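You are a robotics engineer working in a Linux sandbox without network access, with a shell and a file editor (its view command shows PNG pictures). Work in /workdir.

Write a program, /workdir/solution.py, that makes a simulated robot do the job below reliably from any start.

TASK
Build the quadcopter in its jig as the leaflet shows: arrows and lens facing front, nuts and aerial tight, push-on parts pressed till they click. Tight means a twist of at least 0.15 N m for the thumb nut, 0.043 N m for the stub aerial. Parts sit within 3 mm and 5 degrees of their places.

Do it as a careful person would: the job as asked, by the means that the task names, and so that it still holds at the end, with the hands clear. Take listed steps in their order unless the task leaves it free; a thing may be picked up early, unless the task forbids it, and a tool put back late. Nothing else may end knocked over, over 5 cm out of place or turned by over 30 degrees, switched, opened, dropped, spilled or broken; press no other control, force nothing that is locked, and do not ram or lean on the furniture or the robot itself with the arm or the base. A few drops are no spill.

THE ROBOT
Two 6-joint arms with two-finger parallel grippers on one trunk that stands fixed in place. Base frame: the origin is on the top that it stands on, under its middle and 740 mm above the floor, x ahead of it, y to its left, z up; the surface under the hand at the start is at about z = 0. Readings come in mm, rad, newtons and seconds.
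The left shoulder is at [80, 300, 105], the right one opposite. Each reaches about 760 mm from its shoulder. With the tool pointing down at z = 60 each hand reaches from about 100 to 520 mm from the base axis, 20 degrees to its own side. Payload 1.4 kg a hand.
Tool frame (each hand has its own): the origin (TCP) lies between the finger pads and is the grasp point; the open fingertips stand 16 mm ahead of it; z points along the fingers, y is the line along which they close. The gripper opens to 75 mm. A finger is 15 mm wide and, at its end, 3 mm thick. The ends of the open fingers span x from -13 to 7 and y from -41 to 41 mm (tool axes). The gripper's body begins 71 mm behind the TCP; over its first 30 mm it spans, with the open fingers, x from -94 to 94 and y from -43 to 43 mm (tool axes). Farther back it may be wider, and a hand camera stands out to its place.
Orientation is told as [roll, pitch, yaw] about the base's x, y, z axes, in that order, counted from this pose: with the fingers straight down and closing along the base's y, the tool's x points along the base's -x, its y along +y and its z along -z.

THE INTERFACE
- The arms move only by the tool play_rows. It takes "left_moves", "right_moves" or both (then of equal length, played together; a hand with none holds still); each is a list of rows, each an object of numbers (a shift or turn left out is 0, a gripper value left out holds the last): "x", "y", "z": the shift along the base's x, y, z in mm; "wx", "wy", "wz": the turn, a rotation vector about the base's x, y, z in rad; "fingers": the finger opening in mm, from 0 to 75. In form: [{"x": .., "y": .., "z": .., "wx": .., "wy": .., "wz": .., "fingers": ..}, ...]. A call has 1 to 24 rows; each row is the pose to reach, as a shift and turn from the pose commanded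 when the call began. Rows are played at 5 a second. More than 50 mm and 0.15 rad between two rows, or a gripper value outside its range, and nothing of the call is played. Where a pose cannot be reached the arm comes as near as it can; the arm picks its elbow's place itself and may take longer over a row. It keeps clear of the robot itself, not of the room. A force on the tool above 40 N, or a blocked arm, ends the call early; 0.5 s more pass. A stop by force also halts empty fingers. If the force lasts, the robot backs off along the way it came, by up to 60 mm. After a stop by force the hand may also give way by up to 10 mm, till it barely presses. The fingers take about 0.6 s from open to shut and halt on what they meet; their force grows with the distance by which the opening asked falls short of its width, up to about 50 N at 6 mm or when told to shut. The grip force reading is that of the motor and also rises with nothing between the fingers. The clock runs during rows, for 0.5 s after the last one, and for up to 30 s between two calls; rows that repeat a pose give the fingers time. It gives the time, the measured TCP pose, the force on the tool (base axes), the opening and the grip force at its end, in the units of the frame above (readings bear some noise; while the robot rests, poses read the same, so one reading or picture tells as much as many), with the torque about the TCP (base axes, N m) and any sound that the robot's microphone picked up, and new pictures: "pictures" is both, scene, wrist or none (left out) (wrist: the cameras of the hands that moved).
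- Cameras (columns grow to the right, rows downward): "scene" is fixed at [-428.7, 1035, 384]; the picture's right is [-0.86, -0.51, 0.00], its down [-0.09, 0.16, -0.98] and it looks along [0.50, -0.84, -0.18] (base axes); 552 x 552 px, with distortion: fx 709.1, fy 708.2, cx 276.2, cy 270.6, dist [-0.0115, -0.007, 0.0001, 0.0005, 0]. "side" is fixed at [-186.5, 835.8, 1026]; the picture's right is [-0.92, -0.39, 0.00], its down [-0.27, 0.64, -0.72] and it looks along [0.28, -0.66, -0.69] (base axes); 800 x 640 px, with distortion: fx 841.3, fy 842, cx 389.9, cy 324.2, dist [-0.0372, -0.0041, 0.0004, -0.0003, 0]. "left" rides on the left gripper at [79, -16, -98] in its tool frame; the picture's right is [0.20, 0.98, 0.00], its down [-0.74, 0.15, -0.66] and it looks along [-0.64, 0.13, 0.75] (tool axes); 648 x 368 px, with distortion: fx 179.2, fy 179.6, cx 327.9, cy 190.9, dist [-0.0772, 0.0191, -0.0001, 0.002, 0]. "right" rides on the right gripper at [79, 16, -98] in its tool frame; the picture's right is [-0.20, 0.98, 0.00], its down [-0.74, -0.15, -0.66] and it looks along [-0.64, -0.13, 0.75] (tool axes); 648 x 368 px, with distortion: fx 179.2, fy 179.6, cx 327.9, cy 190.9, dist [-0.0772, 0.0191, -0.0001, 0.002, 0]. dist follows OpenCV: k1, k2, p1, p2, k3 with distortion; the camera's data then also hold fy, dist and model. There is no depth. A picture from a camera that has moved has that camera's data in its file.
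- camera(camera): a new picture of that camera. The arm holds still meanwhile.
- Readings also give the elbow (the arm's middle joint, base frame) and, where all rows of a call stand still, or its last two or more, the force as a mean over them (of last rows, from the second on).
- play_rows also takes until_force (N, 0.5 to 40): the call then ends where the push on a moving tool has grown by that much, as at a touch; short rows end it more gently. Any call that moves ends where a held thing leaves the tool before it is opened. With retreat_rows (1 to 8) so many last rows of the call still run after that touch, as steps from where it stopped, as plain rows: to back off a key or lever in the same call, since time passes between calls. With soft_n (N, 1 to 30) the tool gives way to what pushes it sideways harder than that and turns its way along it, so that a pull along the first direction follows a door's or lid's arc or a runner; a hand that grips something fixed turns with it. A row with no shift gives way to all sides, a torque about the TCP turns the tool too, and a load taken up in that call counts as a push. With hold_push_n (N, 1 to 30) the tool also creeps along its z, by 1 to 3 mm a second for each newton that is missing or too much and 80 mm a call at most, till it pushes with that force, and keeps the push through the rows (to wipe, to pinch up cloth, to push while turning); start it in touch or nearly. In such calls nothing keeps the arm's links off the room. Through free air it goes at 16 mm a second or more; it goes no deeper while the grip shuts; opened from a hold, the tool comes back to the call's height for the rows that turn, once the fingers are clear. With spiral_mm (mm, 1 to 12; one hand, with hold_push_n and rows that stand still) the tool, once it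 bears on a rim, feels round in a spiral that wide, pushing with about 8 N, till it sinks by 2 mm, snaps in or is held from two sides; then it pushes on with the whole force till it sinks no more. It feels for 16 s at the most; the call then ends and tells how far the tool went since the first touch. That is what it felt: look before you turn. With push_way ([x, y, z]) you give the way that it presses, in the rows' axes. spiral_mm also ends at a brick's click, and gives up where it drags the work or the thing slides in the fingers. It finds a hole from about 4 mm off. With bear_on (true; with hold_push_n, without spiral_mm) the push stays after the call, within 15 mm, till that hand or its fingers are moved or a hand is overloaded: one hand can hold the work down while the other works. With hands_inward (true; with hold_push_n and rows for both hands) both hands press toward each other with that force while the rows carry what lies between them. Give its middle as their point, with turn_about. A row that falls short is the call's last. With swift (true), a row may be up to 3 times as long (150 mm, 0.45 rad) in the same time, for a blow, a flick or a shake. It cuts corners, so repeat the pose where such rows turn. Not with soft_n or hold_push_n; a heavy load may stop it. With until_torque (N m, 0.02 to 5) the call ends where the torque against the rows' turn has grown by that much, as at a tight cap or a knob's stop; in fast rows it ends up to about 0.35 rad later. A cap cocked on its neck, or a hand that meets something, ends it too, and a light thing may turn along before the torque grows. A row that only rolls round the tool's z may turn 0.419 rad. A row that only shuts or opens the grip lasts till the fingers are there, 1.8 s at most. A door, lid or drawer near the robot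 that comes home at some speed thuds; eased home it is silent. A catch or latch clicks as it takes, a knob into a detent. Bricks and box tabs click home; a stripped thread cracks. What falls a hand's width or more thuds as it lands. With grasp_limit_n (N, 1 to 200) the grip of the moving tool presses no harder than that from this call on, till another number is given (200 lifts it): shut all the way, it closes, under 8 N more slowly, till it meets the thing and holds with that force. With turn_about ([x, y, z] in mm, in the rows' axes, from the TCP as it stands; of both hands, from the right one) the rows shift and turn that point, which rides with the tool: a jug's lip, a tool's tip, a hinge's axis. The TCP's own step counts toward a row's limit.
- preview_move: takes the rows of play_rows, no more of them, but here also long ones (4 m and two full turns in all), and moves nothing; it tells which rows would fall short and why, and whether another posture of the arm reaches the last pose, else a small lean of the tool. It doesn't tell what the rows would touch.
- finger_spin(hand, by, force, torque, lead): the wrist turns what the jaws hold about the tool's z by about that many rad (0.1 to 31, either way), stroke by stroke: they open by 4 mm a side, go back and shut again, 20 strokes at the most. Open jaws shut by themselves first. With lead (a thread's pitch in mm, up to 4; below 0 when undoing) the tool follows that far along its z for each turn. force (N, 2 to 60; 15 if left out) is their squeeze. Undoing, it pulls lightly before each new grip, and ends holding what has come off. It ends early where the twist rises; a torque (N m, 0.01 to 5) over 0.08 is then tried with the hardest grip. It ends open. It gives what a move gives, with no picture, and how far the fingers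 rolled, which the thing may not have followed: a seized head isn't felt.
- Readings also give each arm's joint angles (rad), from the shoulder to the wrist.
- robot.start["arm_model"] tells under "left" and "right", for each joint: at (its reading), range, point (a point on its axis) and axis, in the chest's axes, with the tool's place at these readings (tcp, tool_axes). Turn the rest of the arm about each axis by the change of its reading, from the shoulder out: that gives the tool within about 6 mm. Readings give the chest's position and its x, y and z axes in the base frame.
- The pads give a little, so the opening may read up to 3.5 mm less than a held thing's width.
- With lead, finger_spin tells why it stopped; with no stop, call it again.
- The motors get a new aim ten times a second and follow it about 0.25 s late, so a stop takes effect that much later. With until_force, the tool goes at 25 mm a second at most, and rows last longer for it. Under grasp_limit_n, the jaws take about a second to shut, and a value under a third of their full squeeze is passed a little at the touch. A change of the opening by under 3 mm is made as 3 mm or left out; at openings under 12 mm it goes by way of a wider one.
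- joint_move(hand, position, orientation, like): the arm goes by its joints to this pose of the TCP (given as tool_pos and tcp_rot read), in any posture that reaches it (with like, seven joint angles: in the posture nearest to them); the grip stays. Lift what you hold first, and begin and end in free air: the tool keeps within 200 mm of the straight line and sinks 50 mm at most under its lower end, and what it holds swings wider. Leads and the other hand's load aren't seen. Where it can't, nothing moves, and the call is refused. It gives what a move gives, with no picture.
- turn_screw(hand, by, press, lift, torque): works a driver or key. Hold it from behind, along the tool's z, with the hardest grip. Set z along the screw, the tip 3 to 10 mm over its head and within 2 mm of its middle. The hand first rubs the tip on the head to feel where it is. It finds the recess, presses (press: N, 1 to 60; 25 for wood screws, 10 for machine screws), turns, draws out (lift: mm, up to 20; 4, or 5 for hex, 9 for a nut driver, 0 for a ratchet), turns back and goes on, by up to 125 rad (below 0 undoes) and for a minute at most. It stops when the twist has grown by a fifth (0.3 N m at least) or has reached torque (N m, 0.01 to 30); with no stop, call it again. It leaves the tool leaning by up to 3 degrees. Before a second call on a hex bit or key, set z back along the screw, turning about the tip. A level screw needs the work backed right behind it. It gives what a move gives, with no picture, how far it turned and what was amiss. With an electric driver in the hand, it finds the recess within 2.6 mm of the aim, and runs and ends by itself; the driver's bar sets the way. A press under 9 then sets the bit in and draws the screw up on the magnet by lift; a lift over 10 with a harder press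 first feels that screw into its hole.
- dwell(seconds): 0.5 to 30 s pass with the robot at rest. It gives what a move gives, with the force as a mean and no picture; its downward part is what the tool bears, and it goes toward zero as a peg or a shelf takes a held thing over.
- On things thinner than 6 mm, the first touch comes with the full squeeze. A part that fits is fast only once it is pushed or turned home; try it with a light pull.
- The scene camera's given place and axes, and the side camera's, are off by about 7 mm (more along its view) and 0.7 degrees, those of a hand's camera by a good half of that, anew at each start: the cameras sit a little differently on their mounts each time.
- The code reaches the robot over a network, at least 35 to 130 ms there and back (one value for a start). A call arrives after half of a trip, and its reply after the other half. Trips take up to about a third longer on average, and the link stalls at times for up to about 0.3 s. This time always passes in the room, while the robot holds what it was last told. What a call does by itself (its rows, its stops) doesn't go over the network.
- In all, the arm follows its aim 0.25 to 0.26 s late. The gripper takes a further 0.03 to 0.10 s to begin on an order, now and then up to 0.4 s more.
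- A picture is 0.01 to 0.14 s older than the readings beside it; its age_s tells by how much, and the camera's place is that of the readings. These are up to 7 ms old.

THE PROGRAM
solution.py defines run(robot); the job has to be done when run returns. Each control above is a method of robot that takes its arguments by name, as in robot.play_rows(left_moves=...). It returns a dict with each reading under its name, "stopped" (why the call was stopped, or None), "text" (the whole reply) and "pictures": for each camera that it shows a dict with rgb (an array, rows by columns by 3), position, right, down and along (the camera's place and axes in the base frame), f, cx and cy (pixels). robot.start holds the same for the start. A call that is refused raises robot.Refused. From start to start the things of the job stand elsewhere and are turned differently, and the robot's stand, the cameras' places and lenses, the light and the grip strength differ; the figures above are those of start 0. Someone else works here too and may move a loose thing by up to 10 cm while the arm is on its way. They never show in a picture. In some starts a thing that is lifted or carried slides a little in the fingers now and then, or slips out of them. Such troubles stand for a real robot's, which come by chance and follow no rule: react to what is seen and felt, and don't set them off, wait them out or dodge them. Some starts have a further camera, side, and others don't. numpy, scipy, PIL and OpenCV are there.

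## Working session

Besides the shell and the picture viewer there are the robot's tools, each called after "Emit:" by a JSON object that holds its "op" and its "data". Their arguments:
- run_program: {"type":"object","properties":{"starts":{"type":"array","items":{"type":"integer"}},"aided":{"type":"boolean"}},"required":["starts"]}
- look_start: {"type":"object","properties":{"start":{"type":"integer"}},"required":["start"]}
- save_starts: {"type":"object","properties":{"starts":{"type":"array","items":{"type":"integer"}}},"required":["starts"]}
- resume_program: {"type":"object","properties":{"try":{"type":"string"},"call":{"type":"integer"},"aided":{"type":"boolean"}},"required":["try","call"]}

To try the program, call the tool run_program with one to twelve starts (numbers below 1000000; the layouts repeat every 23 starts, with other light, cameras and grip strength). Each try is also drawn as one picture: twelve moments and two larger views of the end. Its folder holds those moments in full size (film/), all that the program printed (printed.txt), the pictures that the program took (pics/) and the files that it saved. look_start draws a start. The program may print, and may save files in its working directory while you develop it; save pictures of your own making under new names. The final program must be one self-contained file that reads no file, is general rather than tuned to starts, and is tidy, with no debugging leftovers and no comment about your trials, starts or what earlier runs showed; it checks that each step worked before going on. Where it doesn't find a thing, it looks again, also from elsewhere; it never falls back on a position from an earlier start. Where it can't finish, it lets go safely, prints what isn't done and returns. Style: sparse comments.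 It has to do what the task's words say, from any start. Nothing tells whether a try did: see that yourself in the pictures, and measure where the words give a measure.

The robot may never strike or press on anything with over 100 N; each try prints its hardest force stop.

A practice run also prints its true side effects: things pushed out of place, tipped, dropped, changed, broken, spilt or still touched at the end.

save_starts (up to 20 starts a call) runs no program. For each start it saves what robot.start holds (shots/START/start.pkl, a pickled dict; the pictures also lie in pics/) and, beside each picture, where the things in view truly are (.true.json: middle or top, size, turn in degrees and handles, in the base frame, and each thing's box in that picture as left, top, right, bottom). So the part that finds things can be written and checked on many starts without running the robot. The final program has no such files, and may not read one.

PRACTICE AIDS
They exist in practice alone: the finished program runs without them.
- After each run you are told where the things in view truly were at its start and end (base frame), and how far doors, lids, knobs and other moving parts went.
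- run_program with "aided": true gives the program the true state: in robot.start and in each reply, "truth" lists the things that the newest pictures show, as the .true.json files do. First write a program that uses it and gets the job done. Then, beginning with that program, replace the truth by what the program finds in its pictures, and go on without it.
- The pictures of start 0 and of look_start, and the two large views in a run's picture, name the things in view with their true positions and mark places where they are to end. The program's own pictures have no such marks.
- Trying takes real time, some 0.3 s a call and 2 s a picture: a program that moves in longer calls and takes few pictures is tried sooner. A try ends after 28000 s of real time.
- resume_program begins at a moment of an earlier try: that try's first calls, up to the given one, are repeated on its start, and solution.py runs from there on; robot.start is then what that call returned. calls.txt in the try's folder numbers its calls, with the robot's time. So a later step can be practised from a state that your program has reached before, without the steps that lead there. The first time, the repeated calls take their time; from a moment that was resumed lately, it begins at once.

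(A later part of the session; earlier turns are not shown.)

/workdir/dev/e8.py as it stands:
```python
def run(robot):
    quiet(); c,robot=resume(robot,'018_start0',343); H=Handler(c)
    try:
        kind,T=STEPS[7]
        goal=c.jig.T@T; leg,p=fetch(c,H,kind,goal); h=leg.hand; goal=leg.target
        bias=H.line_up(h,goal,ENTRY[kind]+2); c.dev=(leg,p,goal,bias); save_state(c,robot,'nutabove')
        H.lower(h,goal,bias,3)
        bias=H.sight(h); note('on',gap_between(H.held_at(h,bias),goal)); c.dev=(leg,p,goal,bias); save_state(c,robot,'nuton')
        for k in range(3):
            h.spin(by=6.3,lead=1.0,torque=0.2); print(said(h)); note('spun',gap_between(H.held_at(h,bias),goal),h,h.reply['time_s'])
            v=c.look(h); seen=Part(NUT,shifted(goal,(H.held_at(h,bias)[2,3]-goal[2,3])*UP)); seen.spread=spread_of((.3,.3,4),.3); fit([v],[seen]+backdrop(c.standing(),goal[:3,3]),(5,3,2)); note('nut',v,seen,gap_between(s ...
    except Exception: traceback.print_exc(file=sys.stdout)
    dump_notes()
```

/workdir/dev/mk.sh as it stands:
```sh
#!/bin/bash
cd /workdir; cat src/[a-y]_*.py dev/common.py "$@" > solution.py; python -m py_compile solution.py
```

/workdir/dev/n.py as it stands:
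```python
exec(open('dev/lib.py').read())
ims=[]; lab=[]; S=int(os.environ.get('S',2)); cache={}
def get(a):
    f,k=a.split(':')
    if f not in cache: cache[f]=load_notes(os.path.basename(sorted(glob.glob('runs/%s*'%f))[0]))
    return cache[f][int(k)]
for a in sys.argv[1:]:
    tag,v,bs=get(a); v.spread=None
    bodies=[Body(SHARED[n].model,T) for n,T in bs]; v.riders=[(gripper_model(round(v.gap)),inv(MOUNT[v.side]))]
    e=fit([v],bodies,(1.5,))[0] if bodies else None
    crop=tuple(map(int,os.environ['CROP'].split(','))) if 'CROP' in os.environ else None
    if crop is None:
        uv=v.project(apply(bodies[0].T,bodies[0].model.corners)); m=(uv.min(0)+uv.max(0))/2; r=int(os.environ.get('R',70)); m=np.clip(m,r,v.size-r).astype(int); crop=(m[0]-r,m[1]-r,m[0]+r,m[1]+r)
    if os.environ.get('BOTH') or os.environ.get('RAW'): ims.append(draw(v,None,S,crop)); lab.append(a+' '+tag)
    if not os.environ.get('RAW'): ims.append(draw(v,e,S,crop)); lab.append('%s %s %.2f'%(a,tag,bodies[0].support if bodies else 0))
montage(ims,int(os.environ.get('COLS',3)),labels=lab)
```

```bash
cd /workdir; cat src/f_find.py src/d_kin.py
```

```text
# ---------------------------------------------------------------- finding things in a picture

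def tones(rgb):
    """Brightness and two colour ratios, on a logarithmic scale."""
    log = np.log(np.maximum(rgb, 0) + 12)
    return np.stack([log.mean(-1), log[..., 0] - log[..., 1], log[..., 2] - log[..., 1]], -1)


def likeness(seen, wanted, slack=0.33):
    """How well (0 to 1) tones match, allowing for shade and sheen."""
    d, depth = seen - wanted, norm(wanted[..., 1:])
    way = unit(wanted[..., 1:] + 1e-6)
    along, across = (d[..., 1:] * way).sum(-1), d[..., 1] * way[..., 1] - d[..., 2] * way[..., 0]
    return np.exp(-0.5 * ((d[..., 0] / slack) ** 2 + (along / (0.05 + 0.3 * depth)) ** 2
                          + (across / (0.05 + 0.13 * depth)) ** 2))


def grid(lo, hi, step):
    return np.stack(np.meshgrid(np.arange(lo[0], hi[0], step), np.arange(lo[1], hi[1], step)), -1)


def even_out(view, on_table, table_colour):
    """Scales the picture so that the table has its usual colour everywhere; on_table marks every fourth pixel."""
    small = cv2.resize(view.raw, on_table.shape[::-1], interpolation=cv2.INTER_AREA)
    d = tones(small) - tones(table_colour)
    plain = on_table & (norm(d[..., 1:]) < 0.06) & (abs(d[..., 0]) < 0.6)
    usual = np.median(d[plain, 0]) if plain.sum() > 100 else 0
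    shade = cv2.medianBlur(np.uint8(128 + 200 * np.where(plain, d[..., 0], usual)), 25)
    light = np.exp(cv2.resize(cv2.blur(np.float32(shade), (9, 9)), tuple(view.size)) / 200 - 0.64)
    view.image = np.float32(view.raw * (TABLE / table_colour) / light[..., None])
    view.tones = np.float32(tones(cv2.GaussianBlur(view.image, (0, 0), 0.7)))
    d = view.tones - tones(TABLE)
    view.bare = np.float32(np.exp(-0.5 * ((d[..., 0] / np.where(d[..., 0] > 0, 0.14, 0.2)) ** 2
                                          + (norm(d[..., 1:]) / 0.04) ** 2)))


def blots(view, colour, mask=True):
    """Patches of a colour within the mask: middle and area in pixels."""
    colour = np.array(colour, float)
    like = np.max([likeness(view.tones, np.float32(tones(c))) for c in (colour, 0.68 * colour, 0.6 * colour + 0.3 * colour.mean())], 0)
    found = np.uint8((like * (1 - view.bare) > 0.45) & mask)
    found = cv2.morphologyEx(found, cv2.MORPH_CLOSE, np.ones((3, 3)))
    _, _, stats, middles = cv2.connectedComponentsWithStats(found)
    return [(m, a) for m, a in zip(middles[1:], stats[1:, cv2.CC_STAT_AREA]) if a >= 12]


class Look:
    """What a body would look like in a view, on a thinned-out set of pixels."""

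    def __init__(self, view, body, pixels=500, others=()):
        uv = view.project(apply(body.T, body.model.corners))
        lo, hi = np.clip(uv.min(0) - 3, -60, view.size), np.clip(uv.max(0) + 4, 1, view.size + 60)
        step = max(1.0, np.sqrt(np.prod(np.maximum(hi - lo, 1)) / pixels))
        uv = grid(lo, np.maximum(hi, lo + 1), step)
        which, solid, depth, colour = view.trace([body, *others], view.rays(uv))
        own = (which == 0).reshape(uv.shape[:2])
        self.whole = (view.trace([body], view.rays(uv))[0] == 0).sum() if others else own.sum()
        self.uv, self.wanted, self.solid = uv[own], tones(colour[which == 0]), solid[which == 0]
        self.area = (step * depth[which == 0].mean() / view.focal[0]) ** 2 if own.any() else 0.0

    def scores(self, view, shifts):
        """Per shift and pixel: 1 where the picture shows the body, below 0 where it shows bare table."""
        uv = self.uv + shifts[:, None]
        like, bare = likeness(view.sample(uv, view.tones), self.wanted), view.sample(uv, view.bare)
        return (like * (1 - bare) - (1 - like) * (0.1 + 0.6 * bare)) * view.inside(uv, 0)


def resting(kind, rest, at, turn):
    return pose([at[0], at[1], 0], rz(turn)) @ kind.rests[rest]


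def guesses(view, kind, rest, middle, reach):
    """Poses in which a part would account for a patch of colour, the likeliest first."""
    T = kind.rests[rest]
    key = apply(T, kind.key_middle)
    at = view.on_plane(middle, key[2])[0]
    span = 2 * PI / (kind.fold or 1) if rest == 0 else 2 * PI
    turns = [0] if not kind.fold and abs(T[2, 2]) > 0.9 else np.arange(0, span - 0.01, 5 * DEG if kind.radius > 40 else 15 * DEG)
    shifts = grid((-reach, -reach), (reach + 0.1, reach + 0.1), reach / 3).reshape(-1, 2)
    found = []
    for turn in turns:
        body = Body(kind.model, resting(kind, rest, at - rz(turn) @ key, turn))
        look = Look(view, body)
        if len(look.uv) > 5:
            total = look.scores(view, shifts).sum(1) * look.area
            found.append((total.max(), turn, shifted(body.T, view.on_plane(middle + shifts[total.argmax()], key[2])[0] - at)))
    kept = []
    for total, turn, T in sorted(found, key=lambda f: -f[0]):
        if total > 0.8 * max(f[0] for f in found) and all(abs(wrap(turn - t, span)) > 0.7 for t, _ in kept):
            kept.append((turn, T))
    return [T for _, T in kept[:4]]


class Part(Body):
    """state is loose, held or fitted; rest tells in which of its kind's ways a loose part lies."""

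    def __init__(self, kind, T, rest=0):
        super().__init__(kind.model, T)
        self.kind, self.rest, self.state = kind, rest, 'loose'

    def middle(self):
        return apply(self.T, self.kind.middle)

    def looks_right(self):
        return self.shown > 0.5 and self.match > 0.1 and self.support > 0.45 and self.support + self.match > 0.85

    def seems_there(self):
        """A milder test, for a part that is expected and lies in the gripper's shadow."""
        return self.match > 0 and self.support > 0.36 and self.support + self.match > 0.55


def backdrop(bodies, around, within=170):
    return [Body(b.model, b.T, tracked=False) for b in bodies if norm(b.T[:3, 3] - around) < within]


def refit(view, part, others, shift=4, coarse=0):
    """A loose part as this view has it, judged."""
    seen = Part(part.kind, part.T, part.rest)
    seen.spread = spread_of((shift, shift, 0.02), (0.02, 0.02, 8))
    others = backdrop(others, part.T[:3, 3])
    fit([view], [seen, *others], (4, 2.5, 1.5), coarse)
    judge(view, seen, others)
    return seen


def explain(view, middle, area, kinds, others, any_rest=False):
    """The part that best accounts for a patch of colour, or None."""
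    found = []
    for kind in kinds:
        scale = view.focal[0] / norm(view.on_plane(middle, 10)[0] - view.T[:3, 3])
        if 0.2 < area / scale ** 2 / kind.key_area < 4.5:
            for rest in range(len(kind.rests)) if any_rest else kind.usual:
                found += [refit(view, Part(kind, T, rest), others)
                          for T in guesses(view, kind, rest, middle, max(3, 0.3 * scale * kind.radius))]
    return max(found, key=lambda part: part.merit, default=None)


def judge(view, body, others=()):
    """Leaves in the body the share of its area that looks right (match) and that area in square mm (merit)."""
    look = Look(view, body, 2500, view.with_riders(list(others)))
    scores = look.scores(view, np.zeros((1, 2)))[0]
    body.match = scores.mean() if len(scores) > 5 else 0.0
    body.shown = len(scores) and view.inside(look.uv, 0).mean() * len(scores) / look.whole
    body.merit = scores.sum() * look.area * (0.3 + body.support)


def find_jig(view):
    """The jig in a view whose pose is only roughly known, or None."""
    best = None
    for middle, area in blots(view, YELLOW):
        at = view.on_plane(middle, DECK)[0]
        if not 40 < area * (norm(at - view.T[:3, 3]) / view.focal[0]) ** 2 < 1500 or norm((at[:2] - [300, 0]) / [170, 220]) > 1:
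            continue
        for T in guesses(view, JIG, 0, middle, 9):
            rough = Body(JIG.model, T)
            judge(view, rough)
            for farther in (0, -0.07, 0.07) if rough.match > 0.1 else ():
                body = Body(JIG.model, shifted(T, farther * (at - view.T[:3, 3])), spread_of(15, 4))
                fit([view], [body], (10, 7, 5, 4, 3, 2))
                if body.extent > 500 and body.support > (best.support if best else 0.45):
                    best = body
    return best

# ---------------------------------------------------------------- the arms' geometry

SHOULDER = {'left': np.array([60., 300., 0.]), 'right': np.array([60., -300., 0.])}
JOINT_LOW = np.array([-2.58, -1.536, 0.035, -1.536, 0.035, -2.059])
JOINT_HIGH = np.array([2.58, 2.059, 3.054, 1.536, 3.107, 2.059])
JOINT_ZERO = np.array([0, 0, PI / 2, PI / 2, PI / 2, 0])
JOINT_AT = np.array([(0, 0, 0), (20, 0, 105), (0, 0, 264), (245, 0, 60), (0, 0, -74), (0, 0, 0)], float)
JOINT_AXIS = np.array([(0, 0, 1), (0, 1, 0), (0, 1, 0), (0, 1, 0), (-1, 0, 0), (0, 0, -1)], float)
LINK_MASS = np.array([0, 1.47, 0.98, 0.47, 0.4, 0.75])
LINK_MIDDLE = np.array([(0, 0, 0), (0, 0, 130), (120, 0, 55), (45, 0, -55), (0, 0, -5), (-5, 0, -75)], float)
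FLANGE = pose((-44, 0, -166.3), DOWN)
MOUNT = {'left': pose((78.4, -16.4, -98.1), rot([-0.5995, -0.4875, 1.3028])),
         'right': pose((78.4, 16.4, -98.1), rot([-0.5150, -0.6317, 1.6894]))}


def links(side, q):
    """The frames of the six links, for one or many sets of joint angles."""
    a = (np.asarray(q) - JOINT_ZERO)[..., None, None]
    K = np.cross(np.eye(3), JOINT_AXIS[:, None])
    frames = np.zeros(a.shape[:-2] + (4, 4))
    frames[..., :3, :3] = np.eye(3) + np.sin(a) * K + (1 - np.cos(a)) * (K @ K)
    frames[..., :3, 3], frames[..., 3, 3] = JOINT_AT, 1
    frames[..., 0, :3, 3] += SHOULDER[side]
    for k in range(1, 6):
        frames[..., k, :, :] = frames[..., k - 1, :, :] @ frames[..., k, :, :]
    return frames


def forward(side, q):
    return links(side, q)[..., -1, :, :] @ FLANGE


def joints(side, T):
    """Joint angles for one or many tool poses; NaN where the arm is too short."""
    R = T[..., :3, :3]
    wrist = T[..., :3, 3] - 44 * R[..., 0] - 166.3 * R[..., 2] - SHOULDER[side]
    turn = np.arctan2(wrist[..., 1], wrist[..., 0])
    c, s = np.cos(turn)[..., None], np.sin(turn)[..., None]
    out, across, up = c * R[..., 0, :] + s * R[..., 1, :], c * R[..., 1, :] - s * R[..., 0, :], R[..., 2, :]
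    pitch = np.arctan2(-out[..., 2], -up[..., 2])
    swing = np.arcsin(np.clip(across[..., 2], -1, 1))
    roll = np.arctan2(across[..., 0], across[..., 1])
    u = np.hypot(wrist[..., 0], wrist[..., 1]) + 74 * np.sin(pitch) - 20
    v = wrist[..., 2] + 74 * np.cos(pitch) - 105
    d, upper, fore = np.hypot(u, v), 264., np.hypot(245, 60)
    with np.errstate(invalid='ignore'):
        lift = np.arctan2(u, v) - np.arccos((upper ** 2 + d * d - fore ** 2) / (2 * upper * d))
        bend = PI - np.arccos((upper ** 2 + fore ** 2 - d * d) / (2 * upper * fore)) + np.arctan2(60, 245)
    return np.stack([turn, lift, bend, pitch + PI - lift - bend, PI / 2 - swing, roll], -1)


def slack(q):
    """How far (rad) joint angles are from a joint's end or from full stretch."""
    room = np.minimum(np.minimum(q - JOINT_LOW, JOINT_HIGH - q).min(-1), (q[..., 2] - 0.42) / 2)
    return np.nan_to_num(room, nan=-1.0)


def joint_axes(frames):
    return (frames[..., :3, :3] @ JOINT_AXIS[..., None])[..., 0]


def gravity_torques(side, q):
    frames = links(side, q)
    middles = (frames[..., :3, :3] @ LINK_MIDDLE[..., None])[..., 0] + frames[..., :3, 3]
    beyond = np.triu(np.ones((6, 6))) * LINK_MASS
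    lever = beyond @ middles - frames[..., :3, 3] * beyond.sum(1)[:, None]
    return (np.cross(lever, [0, 0, -9.81e-3]) * joint_axes(frames)).sum(-1)


# ---------------------------------------------------------------- calibration

SIDES = ('left', 'right')
OFFSET, FLEX, CAMERA, FOOT, PLAY, ERRORS = slice(0, 6), slice(6, 12), slice(12, 18), slice(18, 24), 24, 25
ERROR_SPREAD = np.r_[np.array([1.2, 1.2, 1.2, 2.5, 2.5, 2.5, 0.001, 0.03, 0.06, 0.1, 0.1, 0.001]) * DEG,
                     [3] * 3, [0.35 * DEG] * 3, 12, 12, 7, 0.4 * DEG, 0.6 * DEG, 0.01 * DEG, 0.05 * DEG]
ERROR_USUAL = np.r_[np.zeros(6), np.array([0, 0.04, 0.07, 0.2, 0, 0]) * DEG, np.zeros(12), 0.06 * DEG]


class Calibration:
    """Estimates each arm's errors together with the poses of the things that its camera has seen.

    lag is the way (-1 to 1) in which the first joint last took up its play.
    """

    def __init__(self):
        self.usual = {side: ERROR_USUAL.copy() for side in SIDES}
        self.errors = {side: ERROR_USUAL.copy() for side in SIDES}
        self.prior = {side: np.diag(ERROR_SPREAD ** 2) for side in SIDES}
        self.doubt = {side: np.diag(ERROR_SPREAD ** 2) for side in SIDES}
        self.sightings = []

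    def set_mount(self, side, step, covariance):
        self.usual[side][CAMERA] = self.errors[side][CAMERA] = step
        self.prior[side][CAMERA, CAMERA] = covariance

    def foot(self, side):
        return nudged(pose(SHOULDER[side]), self.errors[side][FOOT]) @ pose(-SHOULDER[side])

    def true_joints(self, side, q, lag=0):
        e = self.errors[side]
        return q + e[OFFSET] + e[FLEX] * gravity_torques(side, q) - np.multiply.outer(lag, np.eye(6)[0]) * e[PLAY]

    def frames(self, side, q, lag=0):
        return self.foot(side) @ links(side, self.true_joints(side, q, lag))

    def tool(self, side, q, lag=0):
        return self.frames(side, q, lag)[..., -1, :, :] @ FLANGE

    def readings(self, side, T, lag=0):
        """What the joints read when the tool truly is at T."""
        true = q = joints(side, inv(self.foot(side)) @ T)
        for _ in range(2):
            q = q + true - self.true_joints(side, q, lag)
        return q

    def mount(self, side):
        return nudged(MOUNT[side], self.errors[side][CAMERA])

    def slopes(self, side, q, lag, points):
        """How points that ride on the camera shift and turn with each of the arm's errors: (n, 6, ERRORS)."""
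        def turns(axes, about):
            return np.concatenate([np.cross(axes, points[:, None] - about), axes], -1)

        def shifts(axes):
            return np.concatenate([axes, 0 * axes], -1)

        frames = self.frames(side, q, lag)
        tool = frames[:, -1] @ FLANGE
        own, world = tool[:, :3, :3].transpose(0, 2, 1), np.tile(np.eye(3), (len(q), 1, 1))
        by_joint = turns(joint_axes(frames), frames[..., :3, 3])
        return np.concatenate([by_joint, by_joint * gravity_torques(side, q)[..., None], shifts(own),
                               turns(own, (tool @ self.mount(side))[:, None, :3, 3]), shifts(world),
                               turns(world, SHOULDER[side]), -by_joint[:, :1] * lag[:, None, None]], 1).transpose(0, 2, 1)

    def add(self, view, mark, seen_at, covariance):
        """mark is a body with an anchor, which is the prior mean and covariance of its pose."""
        self.sightings.append((view.side, view.q, view.lag, mark, inv(view.T) @ seen_at, np.linalg.inv(covariance)))

    def solve(self, rounds=2):
        marks = list({id(s[3]): s[3] for s in self.sightings}.values())
        slot = {id(m): 2 * ERRORS + 6 * k + np.arange(6) for k, m in enumerate(marks)}
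        slot.update({side: ERRORS * k + np.arange(ERRORS) for k, side in enumerate(SIDES)})
        n = 2 * ERRORS + 6 * len(marks)
        for _ in range(rounds):
            H, g = np.zeros((n, n)), np.zeros(n)
            priors = [(id(m), m.anchor[1], gap_between(m.anchor[0], m.T)) for m in marks]
            for key, covariance, miss in priors + [(s, self.prior[s], self.usual[s] - self.errors[s]) for s in SIDES]:
                info = np.linalg.inv(covariance)
                H[np.ix_(slot[key], slot[key])], g[slot[key]] = info, info @ miss
            self.misfit = []
            for side in {s[0] for s in self.sightings}:
                _, q, lag, things, relative, infos = zip(*[s for s in self.sightings if s[0] == side])
                q, lag = np.array(q), np.array(lag, float)
                seen = self.tool(side, q, lag) @ self.mount(side) @ np.array(relative)
                for mark, info, T, J in zip(things, infos, seen, self.slopes(side, q, lag, seen[:, :3, 3])):
                    r, J = gap_between(mark.T, T), np.c_[J, -np.eye(6)]
                    self.misfit.append((side, mark, r, r @ info @ r))
                    W = J.T @ info / np.sqrt(1 + r @ info @ r / 12)
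                    idx = np.r_[slot[side], slot[id(mark)]]
                    H[np.ix_(idx, idx)] += W @ J
                    g[idx] += W @ r
            step = np.linalg.solve(H, g)
            for side in SIDES:
                self.errors[side] = self.errors[side] + step[slot[side]]
            for m in marks:
                m.T = nudged(m.T, step[slot[id(m)]])
```

```bash
cd /workdir; cat src/b_vision.py
```

```text
# ---------------------------------------------------------------- shape models

class Solid:
    """A convex piece of a model. Its colour is that of an upward face when the table looks like TABLE."""

    def __init__(self, points, colour, trust=1.0):
        self.points = np.array(points, float)
        self.colour, self.trust = np.array(colour, float), trust

    def moved(self, T):
        return Solid(apply(T, self.points), self.colour, self.trust)


def box(x, y, z, colour, trust=1.0):
    return Solid(list(itertools.product(x, y, z)), colour, trust)


def slab(outline, z, colour, trust=1.0):
    return Solid([(x, y, h) for x, y in outline for h in z], colour, trust)


def lathe(profile, colour, at=(0, 0), trust=1.0, sides=None):
    """A convex body of revolution; profile lists (radius, height)."""
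    widest = max(r for r, _ in profile)
    n = sides or (12 if widest < 4.2 else 20 if widest < 9.2 else 32)
    a = np.arange(n) * 2 * PI / n
    grow = 1 if sides else 1 + (PI / n) ** 2 / 3
    return Solid([(at[0] + r * grow * c, at[1] + r * grow * s, z) for r, z in profile
                  for c, s in zip(np.cos(a), np.sin(a))], colour, trust)


def rod(r, z, colour, at=(0, 0), trust=1.0):
    return lathe([(r, z[0]), (r, z[1])], colour, at, trust)


def spot(r, z, colour, at=(0, 0), trust=1.0):
    return rod(r, (z - 0.06, z + 0.06), colour, at, trust)


def skin(solids, spacing):
    """Points over the surfaces of convex solids."""
    points = []
    for s in solids:
        for tri in s.points[ConvexHull(s.points).simplices]:
            n = int(norm(tri - tri[[1, 2, 0]]).max() / spacing * 2) + 1
            points += [np.array([(i, j, n - i - j) for i in range(n + 1) for j in range(n + 1 - i)]) / n @ tri]
    points = np.vstack(points)
    corners = np.vstack([s.points for s in solids if len(s.points) < 12] + [points[:1]])
    return np.vstack([corners, points[np.unique((points / spacing).round(), axis=0, return_index=True)[1]]])


class Model:
    """Solids, with sample points along their edges."""

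    def __init__(self, solids, spacing=2.0):
        self.solids = solids
        self.corners = np.vstack([s.points for s in solids])
        self.planes, samples, base = [], [], 0
        for k, s in enumerate(solids):
            hull = ConvexHull(s.points)
            eq = hull.equations
            self.planes.append(eq[np.unique(eq.round(5), axis=0, return_index=True)[1]])
            for f, (tri, around) in enumerate(zip(hull.simplices, hull.neighbors)):
                for c, g in enumerate(around):
                    i, j = tri[c - 1], tri[c - 2]
                    length = norm(s.points[i] - s.points[j])
                    if g < f or eq[f, :3] @ eq[g, :3] > 0.9999 or length < 0.5 or not s.trust:
                        continue
                    n = max(1, round(length / spacing))
                    samples += [(k, base + i, base + j, (m + 0.5) / n, length / n, *eq[f, :3], *eq[g, :3])
                                for m in range(n)]
            base += len(s.points)
        samples = np.array(samples).reshape(-1, 11)
        self.owner, self.first, self.second = samples[:, :3].astype(int).T
        self.share, self.length = samples[:, 3], samples[:, 4]
        self.face_a, self.face_b = samples[:, 5:8], samples[:, 8:]
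        along = self.corners[self.second] - self.corners[self.first]
        self.points = self.corners[self.first] + along * self.share[:, None]
        self.along = unit(along)
        self.sharp = (self.face_a * self.face_b).sum(1) < 0.6
        self.centres = np.array([(s.points.min(0) + s.points.max(0)) / 2 for s in solids])
        self.radii = np.array([norm(s.points - c).max() for s, c in zip(solids, self.centres)])
        self.colours = np.array([s.colour for s in solids])
        self.trust = np.array([s.trust for s in solids])

    def cast(self, eye, rays, depth):
        """For rays that meet the model nearer than depth (which is updated): the solid and its normal."""
        solid, normal = np.full(len(rays), -1), np.zeros((len(rays), 3))
        to = self.centres - eye
        near = (to ** 2).sum(1)[:, None] - np.maximum(to @ rays.T, 0) ** 2 < self.radii[:, None] ** 2
        for k in np.flatnonzero(near.any(1)):
            idx, eq = np.flatnonzero(near[k]), self.planes[k]
            slope = rays[idx] @ eq[:, :3].T + 1e-12
            t = -(eq[:, :3] @ eye + eq[:, 3]) / slope
            entry = np.where(slope < 0, t, -np.inf)
            face, t_in = entry.argmax(1), entry.max(1)
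            hit = (t_in > 0) & (t_in < np.where(slope > 0, t, np.inf).min(1)) & (t_in < depth[idx])
            idx = idx[hit]
            depth[idx], solid[idx], normal[idx] = t_in[hit], k, eq[face[hit], :3]
        return solid, normal


class Body:
    """A model at a pose. spread is None for a known pose, else the prior's 6 x 6 covariance."""

    def __init__(self, model, T, spread=None, tracked=True):
        self.model, self.T, self.spread, self.tracked = model, T, spread, tracked
        self.support = 0.0


def spread_of(shift, turn, R=np.eye(3)):
    """Covariance from standard deviations (mm, degrees) along the axes R."""
    S = np.zeros((6, 6))
    S[:3, :3] = R @ np.diag(np.ones(3) * np.square(shift)) @ R.T
    S[3:, 3:] = R @ np.diag(np.ones(3) * np.square(np.multiply(turn, DEG))) @ R.T
    return S


# ---------------------------------------------------------------- pictures

TABLE = np.array([135., 143., 160.])
UNSHADE = np.eye(3) - 0.65 * np.outer(unit(TABLE), unit(TABLE))


class View:
    """A picture with its camera's pose T, scaled so that the table has its usual colour."""

    def __init__(self, picture, T=None, gain=None):
        u, _, vt = np.linalg.svd(np.array([picture['right'], picture['down'], picture['along']], float).T)
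        self.told = pose(picture['position'], u @ vt)
        self.T = self.told if T is None else T
        self.spread = None
        self.riders = []
        self.focal = np.array([picture['f'], picture.get('fy', picture['f'])])
        self.centre = np.array([picture['cx'], picture['cy']])
        self.dist = np.array(picture.get('dist', np.zeros(5)), float)
        self.raw = np.asarray(picture['rgb'], np.float32)
        self.image = self.raw if gain is None else self.raw * np.float32(gain)
        self.size = np.array(self.raw.shape[1::-1])

    def pixels(self, local):
        z = np.maximum(local[..., 2], 1e-3)
        x, y = np.clip(local[..., 0] / z, -4, 4), np.clip(local[..., 1] / z, -4, 4)
        k1, k2, p1, p2, k3 = self.dist
        r2 = x * x + y * y
        g = 1 + r2 * (k1 + r2 * (k2 + r2 * k3))
        return np.stack([x * g + 2 * p1 * x * y + p2 * (r2 + 2 * x * x),
                         y * g + 2 * p2 * x * y + p1 * (r2 + 2 * y * y)], -1) * self.focal + self.centre

    def project(self, points):
        return self.pixels((points - self.T[:3, 3]) @ self.T[:3, :3])

    def rays(self, uv):
        K = np.array([[self.focal[0], 0, self.centre[0]], [0, self.focal[1], self.centre[1]], [0, 0, 1]])
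        flat = cv2.undistortPointsIter(np.array(uv, float).reshape(-1, 1, 2), K, self.dist, None, None,
                                       (cv2.TERM_CRITERIA_COUNT, 20, 0)).reshape(-1, 2)
        return unit(np.c_[flat, np.ones(len(flat))]) @ self.T[:3, :3].T

    def on_plane(self, uv, z):
        rays = self.rays(uv)
        return self.T[:3, 3] + rays * ((z - self.T[2, 3]) / np.minimum(rays[:, 2], -0.02))[:, None]

    def inside(self, uv, border=3):
        return ((uv > border) & (uv < self.size - 1 - border)).all(-1)

    def sample(self, uv, image=None):
        image = self.image if image is None else image
        flat = np.asarray(uv, np.float32).reshape(-1, 2)
        grid = np.zeros((len(flat) // 512 + 1, 512, 2), np.float32)
        grid.reshape(-1, 2)[:len(flat)] = flat
        got = cv2.remap(image, grid, None, cv2.INTER_LINEAR, borderMode=cv2.BORDER_REPLICATE)
        return got.reshape(-1, *image.shape[2:])[:len(flat)].reshape(*uv.shape[:-1], *image.shape[2:])

    def with_riders(self, bodies):
        return bodies + [Body(m, self.T @ T, tracked=False) for m, T in self.riders]

    def trace(self, bodies, rays):
        """Per ray: the body and solid that it meets (-1: none), the distance and the expected colour."""
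        depth = np.full(len(rays), 1e5)
        which, solid = np.full(len(rays), -1), np.full(len(rays), -1)
        colour = np.tile(TABLE, (len(rays), 1))
        for b, body in enumerate(bodies):
            R = body.T[:3, :3]
            s, normal = body.model.cast((self.T[:3, 3] - body.T[:3, 3]) @ R, rays @ R, depth)
            hit = s >= 0
            which[hit], solid[hit] = b, s[hit]
            shade = 0.58 + 0.42 * np.maximum(normal[hit] @ R[2], -0.3)
            colour[hit] = body.model.colours[s[hit]] * shade[:, None]
        return which, solid, depth, colour


class Edges:
    """The edge points of the tracked bodies that a view should show."""

    def __init__(self, view, bodies):
        eye, found = view.T[:3, 3], []
        for b, body in enumerate(bodies):
            if not body.tracked:
                continue
            m = body.model
            to_eye = (eye - body.T[:3, 3]) @ body.T[:3, :3] - m.points
            a, c = (to_eye * m.face_a).sum(1) > 0, (to_eye * m.face_b).sum(1) > 0
            idx = np.flatnonzero((a != c) | (a & m.sharp))
            found.append(np.c_[np.full(len(idx), b), idx, m.owner[idx], m.points[idx], apply(body.T, m.points[idx]),
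                               m.along[idx] @ body.T[:3, :3].T, m.length[idx], m.trust[m.owner[idx]]])
        rows = np.vstack(found)
        rows = rows[view.inside(view.project(rows[:, 6:9]), 4)]
        body, index, owner = rows[:, :3].astype(int).T
        world, along = rows[:, 6:9], rows[:, 9:12]
        uv = view.project(world)
        tangent = (view.project(world + 0.1 * along) - uv) * 10
        normal = unit(tangent) @ np.array([[0., 1.], [-1., 0.]])
        distance = norm(world - eye)
        side = unit(np.cross(world - eye, along))
        side *= np.sign(((view.project(world + 0.1 * side) - uv) * normal).sum(1))[:, None]
        side *= 0.7 * distance[:, None] / view.focal[0]
        rays = unit(np.vstack([world - side, world + side]) - eye)
        which, solid, depth, colour = (a.reshape(2, len(uv), *a.shape[1:])
                                       for a in view.trace(view.with_riders(bodies), rays))
        own = (which == body) & (solid == owner)
        covered = ~own & (depth < distance - 2.5)
        change = colour[1] - colour[0]
        keep = own.any(0) & ~covered.any(0) & (norm(change) > 22)
        self.body, self.index, self.local = body[keep], index[keep], rows[keep, 3:6]
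        self.uv, self.normal, self.change = uv[keep], normal[keep], change[keep]
        self.sides, self.behind = colour[:, keep], which[:, keep]
        self.weight = (np.minimum(norm(tangent) * rows[:, 12], 4) / 3 * rows[:, 13])[keep]

    def response(self, view, uv):
        """How much the picture looks like each edge at the given pixels (n, k, 2): 0 to about 1."""
        n = self.normal[:, None]
        t = n @ np.array([[0., -0.6], [0.6, 0.]])
        before = (view.sample(uv - n + t) + view.sample(uv - n - t)) / 2
        after = (view.sample(uv + n + t) + view.sample(uv + n - t)) / 2
        step, change = (after - before) @ UNSHADE, self.change @ UNSHADE
        rise = (step * unit(change)[:, None]).sum(-1)
        match = np.maximum(rise, 0) / (norm(step) + 1)
        return rise, match ** 2 * np.tanh(np.maximum(rise, 0) / (0.3 * norm(change)[:, None] + 2.5))

    def search(self, view, reach):
        """Finds each edge along its normal, within reach pixels."""
        offsets = np.arange(-reach - 0.5, reach + 0.6, 0.5)
        rise, score = self.response(view, self.uv[:, None] + offsets[:, None] * self.normal[:, None])
        peak = (rise[:, 1:-1] >= rise[:, :-2]) & (rise[:, 1:-1] > rise[:, 2:])
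        k = (score[:, 1:-1] * peak * np.exp(-0.7 * (offsets[1:-1] / reach) ** 2)).argmax(1)
        n = np.arange(len(k))
        lo, mid, hi = rise[n, k], rise[n, k + 1], rise[n, k + 2]
        self.offset = offsets[k + 1] + 0.25 * np.clip((hi - lo) / np.maximum(2 * mid - lo - hi, 1e-3), -1, 1)
        self.score = score[n, k + 1] * peak[n, k]
        self.seen = self.uv + self.offset[:, None] * self.normal

    def best_shift(self, view, reach, mask=None):
        """The shift of the whole outline in the picture that suits it best."""
        mask = np.ones(len(self.uv), bool) if mask is None else mask
        steps = np.arange(-reach, reach + 0.1, 1.0 if reach < 9 else 1.5)
        shifts = np.array(list(itertools.product(steps, steps)))
        some = self.subset(np.flatnonzero(mask)[::max(1, mask.sum() // 350)])
        total = some.weight @ some.response(view, some.uv[:, None] + shifts)[1] / max(some.weight.sum(), 1e-6)
        k = (total * np.exp(-0.15 * (norm(shifts) / reach) ** 2)).argmax()
        return shifts[k], total[k]

    def subset(self, idx):
        part = object.__new__(Edges)
        part.uv, part.normal, part.change, part.weight = (self.uv[idx], self.normal[idx], self.change[idx],
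                                                          self.weight[idx])
        return part

    def residuals(self, view, bodies):
        """Edge distances in pixels, with the world points and the distances' slopes by them."""
        Ts = np.array([b.T for b in bodies])[self.body]
        world = np.einsum('nij,nj->ni', Ts[:, :3, :3], self.local) + Ts[:, :3, 3]
        uv = view.project(world[:, None] + np.vstack([np.zeros(3), 0.05 * np.eye(3)]))
        slope = ((uv[:, 1:] - uv[:, :1]) * self.normal[:, None]).sum(-1) / 0.05
        return ((self.seen - uv[:, 0]) * self.normal).sum(1), world, slope


EDGE_NOISE = 1.0


def fit(views, bodies, reaches=(5, 3, 2), coarse=0):
    """Moves the views and bodies that have a spread until the models' edges lie on the pictures' edges.

    Leaves in each body the share of its outline that was found (support) and its length in pixels (extent),
    and in each free item its covariance (doubt).
    """
    free = [item for item in views + bodies if item.spread is not None]
    slot = {id(item): slice(6 * k, 6 * k + 6) for k, item in enumerate(free)}
    priors = [(item.T, np.linalg.inv(item.spread)) for item in free]
    H = np.eye(6 * len(free))
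    for stage, reach in enumerate(((0,) if coarse else ()) + tuple(reaches)):
        edges = [Edges(view, bodies) for view in views]
        for view, e in zip(views, edges):
            if not reach:
                e.seen, e.score = e.uv.copy(), np.ones(len(e.uv))
                for b in np.unique(e.body):
                    if view.spread is not None or bodies[b].spread is not None:
                        e.seen[e.body == b] += e.best_shift(view, coarse, e.body == b)[0]
            elif len(e.uv):
                e.search(view, reach)
            else:
                e.seen, e.score = e.uv, np.zeros(0)
        for it in range(4 if free else 0):
            H, g = np.zeros((6 * len(free),) * 2), np.zeros(6 * len(free))
            for item, (T0, info) in zip(free, priors):
                s = slot[id(item)]
                H[s, s] += info
                g[s] += info @ gap_between(T0, item.T)
            for view, e in zip(views, edges):
                r, world, slope = e.residuals(view, bodies)
                J = np.zeros((len(r), len(g)))
                if view.spread is not None:
                    J[:, slot[id(view)]] = -np.c_[slope, np.cross(world - view.T[:3, 3], slope)]
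                for b, body in enumerate(bodies):
                    if body.spread is not None:
                        m = e.body == b
                        J[m, slot[id(body)]] = np.c_[slope[m], np.cross(world[m] - body.T[:3, 3], slope[m])]
                soft = max(reach * (0.6, 0.4, 0.3, 0.25)[it], 0.5) if reach else 30
                w = e.weight * e.score / (1 + (r / soft) ** 2) ** 2 / EDGE_NOISE ** 2
                if not reach:
                    w *= 0.1
                H += J.T @ (J * w[:, None])
                g += J.T @ (w * r)
            step = np.linalg.solve(H, g)
            for item in free:
                item.T = nudged(item.T, step[slot[id(item)]])
    doubt = np.linalg.inv(H)
    for item in free:
        item.doubt = doubt[slot[id(item)], slot[id(item)]]
    found, extent = np.zeros(len(bodies)), np.zeros(len(bodies))
    for view, e in zip(views, edges):
        e.miss = e.residuals(view, bodies)[0]
        np.add.at(found, e.body, e.weight * np.minimum(e.score * 1.5, 1) * np.exp(-0.5 * (e.miss / 0.8) ** 2))
        np.add.at(extent, e.body, e.weight)
    for body, f, n in zip(bodies, found, extent):
        body.support, body.extent = f / max(n, 1e-6), 3 * n
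    return edges
```

```bash
cd /workdir; dev/mk.sh dev/e8.py; ls runs | tail -30; ls runs/018_start0
```

```text
011_start5
011_start6
011_start7
012_start0
013_start0
014_start0
015_start0
016_start0
017_start0
017_start1
017_start2
018_start0
018_start1
019_start1
020_start0
021_start10
021_start11
021_start12
021_start13
021_start14
021_start15
021_start8
021_start9
022_start16
022_start17
022_start18
022_start19
022_start20
022_start21
022_start22
calls.txt
ck_343_board.pkl
ck_71_stock.pkl
film
film.png
log.txt
notes.pkl
pics
printed.txt
solution.py
```

Emit:
{"op": "resume_program", "data": {"try": "018_start0", "call": 343}}

```text
start 0: the program ran to its end; ended at 860 s after 95 calls; force stops 0; side effects: none; picture: runs/023_start0/film.png
truly, at the start (base frame, mm): motor arm middle [304.0, 113.0, 14.0], turned -177.0 degrees; motor arm middle [166.0, 13.0, 14.0], turned -161.0 degrees; motor arm middle [453.0, 48.0, 14.0], turned 169.0 degrees; motor arm middle [396.0, 188.0, 14.0], turned 98.0 degrees; power board middle [108.0, -134.0, 10.0], turned -150.0 degrees; small battery middle [489.0, 198.0, 13.0], turned 88.0 degrees; thumb nut middle [342.0, 157.0, 10.0], turned -91.0 degrees; thumb nut middle [250.0, 210.0, 10.0], turned -90.0 degrees; thumb nut middle [295.0, 269.0, 10.0], turned -129.0 degrees; thumb nut middle [238.0, 267.0, 10.0], turned -121.0 degrees; flight controller middle [548.0, -389.0, 5.0], turned 136.0 degrees; dome cover middle [246.0, -215.0, 20.0], turned -71.0 degrees; nose camera middle [160.0, 114.0, 12.0], turned 71.0 degrees; stub aerial middle [364.0, 319.0, 7.0], turned -75.0 degrees; positioning puck middle [421.0, -238.0, 12.0], turned -117.0 degrees; teal propeller middle [472.0,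 -350.0, 9.0], turned -137.0 degrees
truly, at the end (base frame, mm): motor arm middle [331.0, -132.0, 44.0], turned -135.0 degrees; motor arm middle [437.0, -133.0, 44.0], turned -45.0 degrees; motor arm middle [332.0, -27.0, 44.0], turned 135.0 degrees; motor arm middle [437.0, -27.0, 44.0], turned 45.0 degrees; power board middle [385.0, -79.0, 45.0], turned -90.0 degrees; small battery middle [489.0, 198.0, 13.0], turned 88.0 degrees; thumb nut middle [342.0, 157.0, 10.0], turned -91.0 degrees; thumb nut middle [351.0, -114.0, 50.0], turned 143.0 degrees; thumb nut middle [295.0, 269.0, 10.0], turned -129.0 degrees; thumb nut middle [238.0, 267.0, 10.0], turned -121.0 degrees; flight controller middle [548.0, -389.0, 5.0], turned 136.0 degrees; dome cover middle [246.0, -215.0, 20.0], turned -71.0 degrees; nose camera middle [160.0, 114.0, 12.0], turned 71.0 degrees; stub aerial middle [364.0, 319.0, 7.0], turned -75.0 degrees; positioning puck middle [421.0, -238.0, 12.0], turned -117.0 degrees; teal propeller middle [472.0, -350.0, 9.0], turned -137.0 degrees
```

```bash
cd /workdir; cat runs/023_start0/log.txt; ls runs/023_start0; tail -40 runs/023_start0/calls.txt | cut -c1-220
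```

```text
== thumb nut [241.7  210.25] left False tilt 0/0
hover #0 sup 0.77 ext 167 match 0.25 shown 1.00 [ 1.   0.4 -0.  -0.   0.   0.1] gap 39.3 F [ 0.8 -0.3  0.7]
closed #1 sup 0.56 ext 136 match 0.15 shown 0.95 [ 0.7 -0.  -0.   0.   0.   0. ] gap 22.4 F [ 0.3  0.5 -0.1] [ 0.3 -0.7  0.1 -0.  -0.1 -0.2]
down [-0.1  0.2  0.5  0.3 -0.2 -0.2] gap 22.4 F [-0.4  0.3 -0.6] stopped in row 5 (left hand): the force on the tool changed by as much as was asked; the commanded pose now lies on the row's line, as far along as the tool got
left #2 sup 0.56 ext 168 match 0.04 shown 1.00 [-0.2  0.8 -0.  -0.  -0.   0.6]
== thumb nut [170.   0.] right True tilt 0/0
gone #3 sup 0.83 ext 135 match 0.03 shown 1.00 thumb nut
FAULT something has been moved
== thumb nut [169.2    1.77] right True tilt 0/0
hover #4 sup 0.53 ext 167 match 0.14 shown 1.00 [ 0.3  0.9 -0.  -0.   0.   0.1] gap 39.0 F [0.4 0.4 0.6]
closed #5 sup 0.25 ext 154 match 0.06 shown 0.98 [-0.3  0.9  0.  -0.  -0.  -0. ] gap 23.7 F [-0.6 -0.2  0.9] [-0.2 -0.9 -0.5 -0.1  0.   0.2]
jig #6 sup 0.69 ext 1890 [ 0.1  1.1  0.8 -0.   0.1  0.2] [0.46 0.39 0.28 0.13 0.13 0.08]
held #7 sup 0.29 ext 154 match 0.03 shown 0.98 [-0.1  0.1  0.1 -0.  -0.  -0. ] [0.48 0.52 0.81 0.76 0.77 0.5 ]
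jig #8 sup 0.67 ext 1989 [-0.2  0.9  0.6 -0.1  0.1  0.1] [0.42 0.36 0.26 0.13 0.13 0.07]
held #9 sup 0.30 ext 154 match 0.03 shown 0.98 [ 0. -0.  0.  0.  0.  0.] [0.48 0.53 0.82 0.77 0.76 0.5 ]
lined up [ 1.   0.4 14.4 -0.1  0.1 -0.1] [-1.04 -2.25  2.84 -2.16  0.48 -2.02]
lowered [ 0.3 -0.3 10.7 -0.1  0.2 -0. ] gap 23.7 F [-2.5 -1.7 -0.7] True
jig #10 sup 0.67 ext 2030 [-0.7  1.5  0.7  0.   0.   0.1] [0.4  0.34 0.25 0.12 0.12 0.07]
held #11 sup 0.28 ext 154 match 0.03 shown 0.99 [ 0.1 -0.1 -0.   0.   0.  -0. ] [0.51 0.54 0.84 0.77 0.77 0.5 ]
on [ 0.3  0.1 10.9 -0.1  0.1 -0.1]
fingers rolled: 5.603 | strokes: 4
spun [-3.19  5.97  5.36  0.   -0.    2.85] gap 74.9 F [ 0.4 -0.2  0.4] 748.8
nut #12 sup 0.52 ext 180 [ 0.1  0.1  1.6 -0.   0.   0. ]
fingers rolled: 6.283 | strokes: 3
spun [-2.59 -1.6   5.43 -0.   -0.    2.86] gap 74.9 F [ 0.3 -0.1  1.2] 796.7
nut #13 sup 0.68 ext 185 [ 0.2  0.1  2.  -0.   0.  -0. ]
fingers rolled: 6.283 | strokes: 3
spun [-2.7  -0.21  5.38 -0.01 -0.02  2.89] gap 74.6 F [ 1.  -0.2  0.6] 859.3
nut #14 sup 0.57 ext 184 [ 0.2  0.1  2.  -0.   0.1 -0. ]
calls.txt
ck_430_nutabove.pkl
ck_432_nuton.pkl
film
film.png
log.txt
notes.pkl
pics
plays.pkl
printed.txt
solution.py
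399 640.4 s play_rows
400 641.2 s play_rows
401 645.3 s play_rows
402 646.1 s play_rows
403 647.0 s play_rows
404 650.1 s play_rows
405 650.9 s play_rows
406 652.3 s play_rows
407 656.2 s play_rows
408 659.4 s play_rows
409 660.2 s play_rows
410 661.3 s play_rows
411 662.2 s play_rows
412 663.4 s play_rows
413 664.3 s play_rows
414 665.1 s play_rows
415 665.9 s play_rows
416 667.3 s play_rows
417 668.2 s play_rows
418 669.5 s play_rows
419 672.0 s play_rows
420 673.5 s play_rows
421 674.3 s play_rows
422 675.3 s play_rows
423 676.1 s play_rows
424 677.0 s play_rows
425 677.8 s play_rows
426 678.6 s play_rows
427 679.7 s play_rows
428 680.5 s play_rows
429 681.3 s play_rows
430 682.2 s play_rows
431 683.4 s play_rows
432 684.3 s play_rows
433 748.8 s finger_spin
434 749.7 s play_rows
435 796.7 s finger_spin
436 797.5 s play_rows
437 859.3 s finger_spin
438 860.1 s play_rows
```

View /workdir/runs/023_start0/film.png

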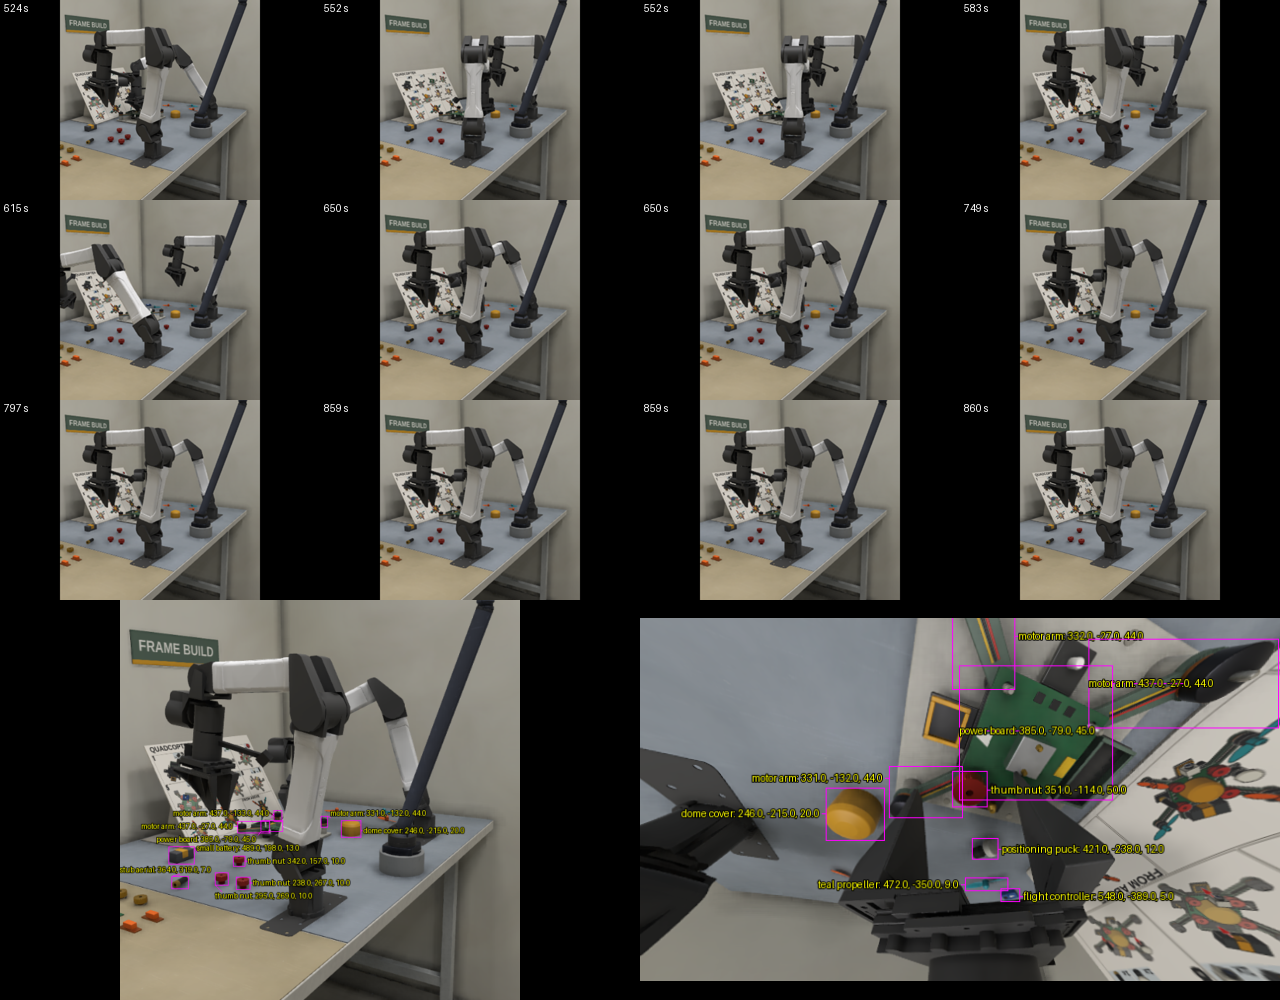

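```bash
cd /workdir; cat runs/023_start0/printed.txt | head; S=3 R=60 BOTH=1 COLS=4 python dev/n.py 023:3 023:5 023:9 023:11 023:12 023:14; ls runs/023_start0/pics | tail
```

```text
475_right.json
475_right.png
481_right.json
481_right.png
484_right.json
484_right.png
487_right.json
487_right.png
490_right.json
490_right.png
```

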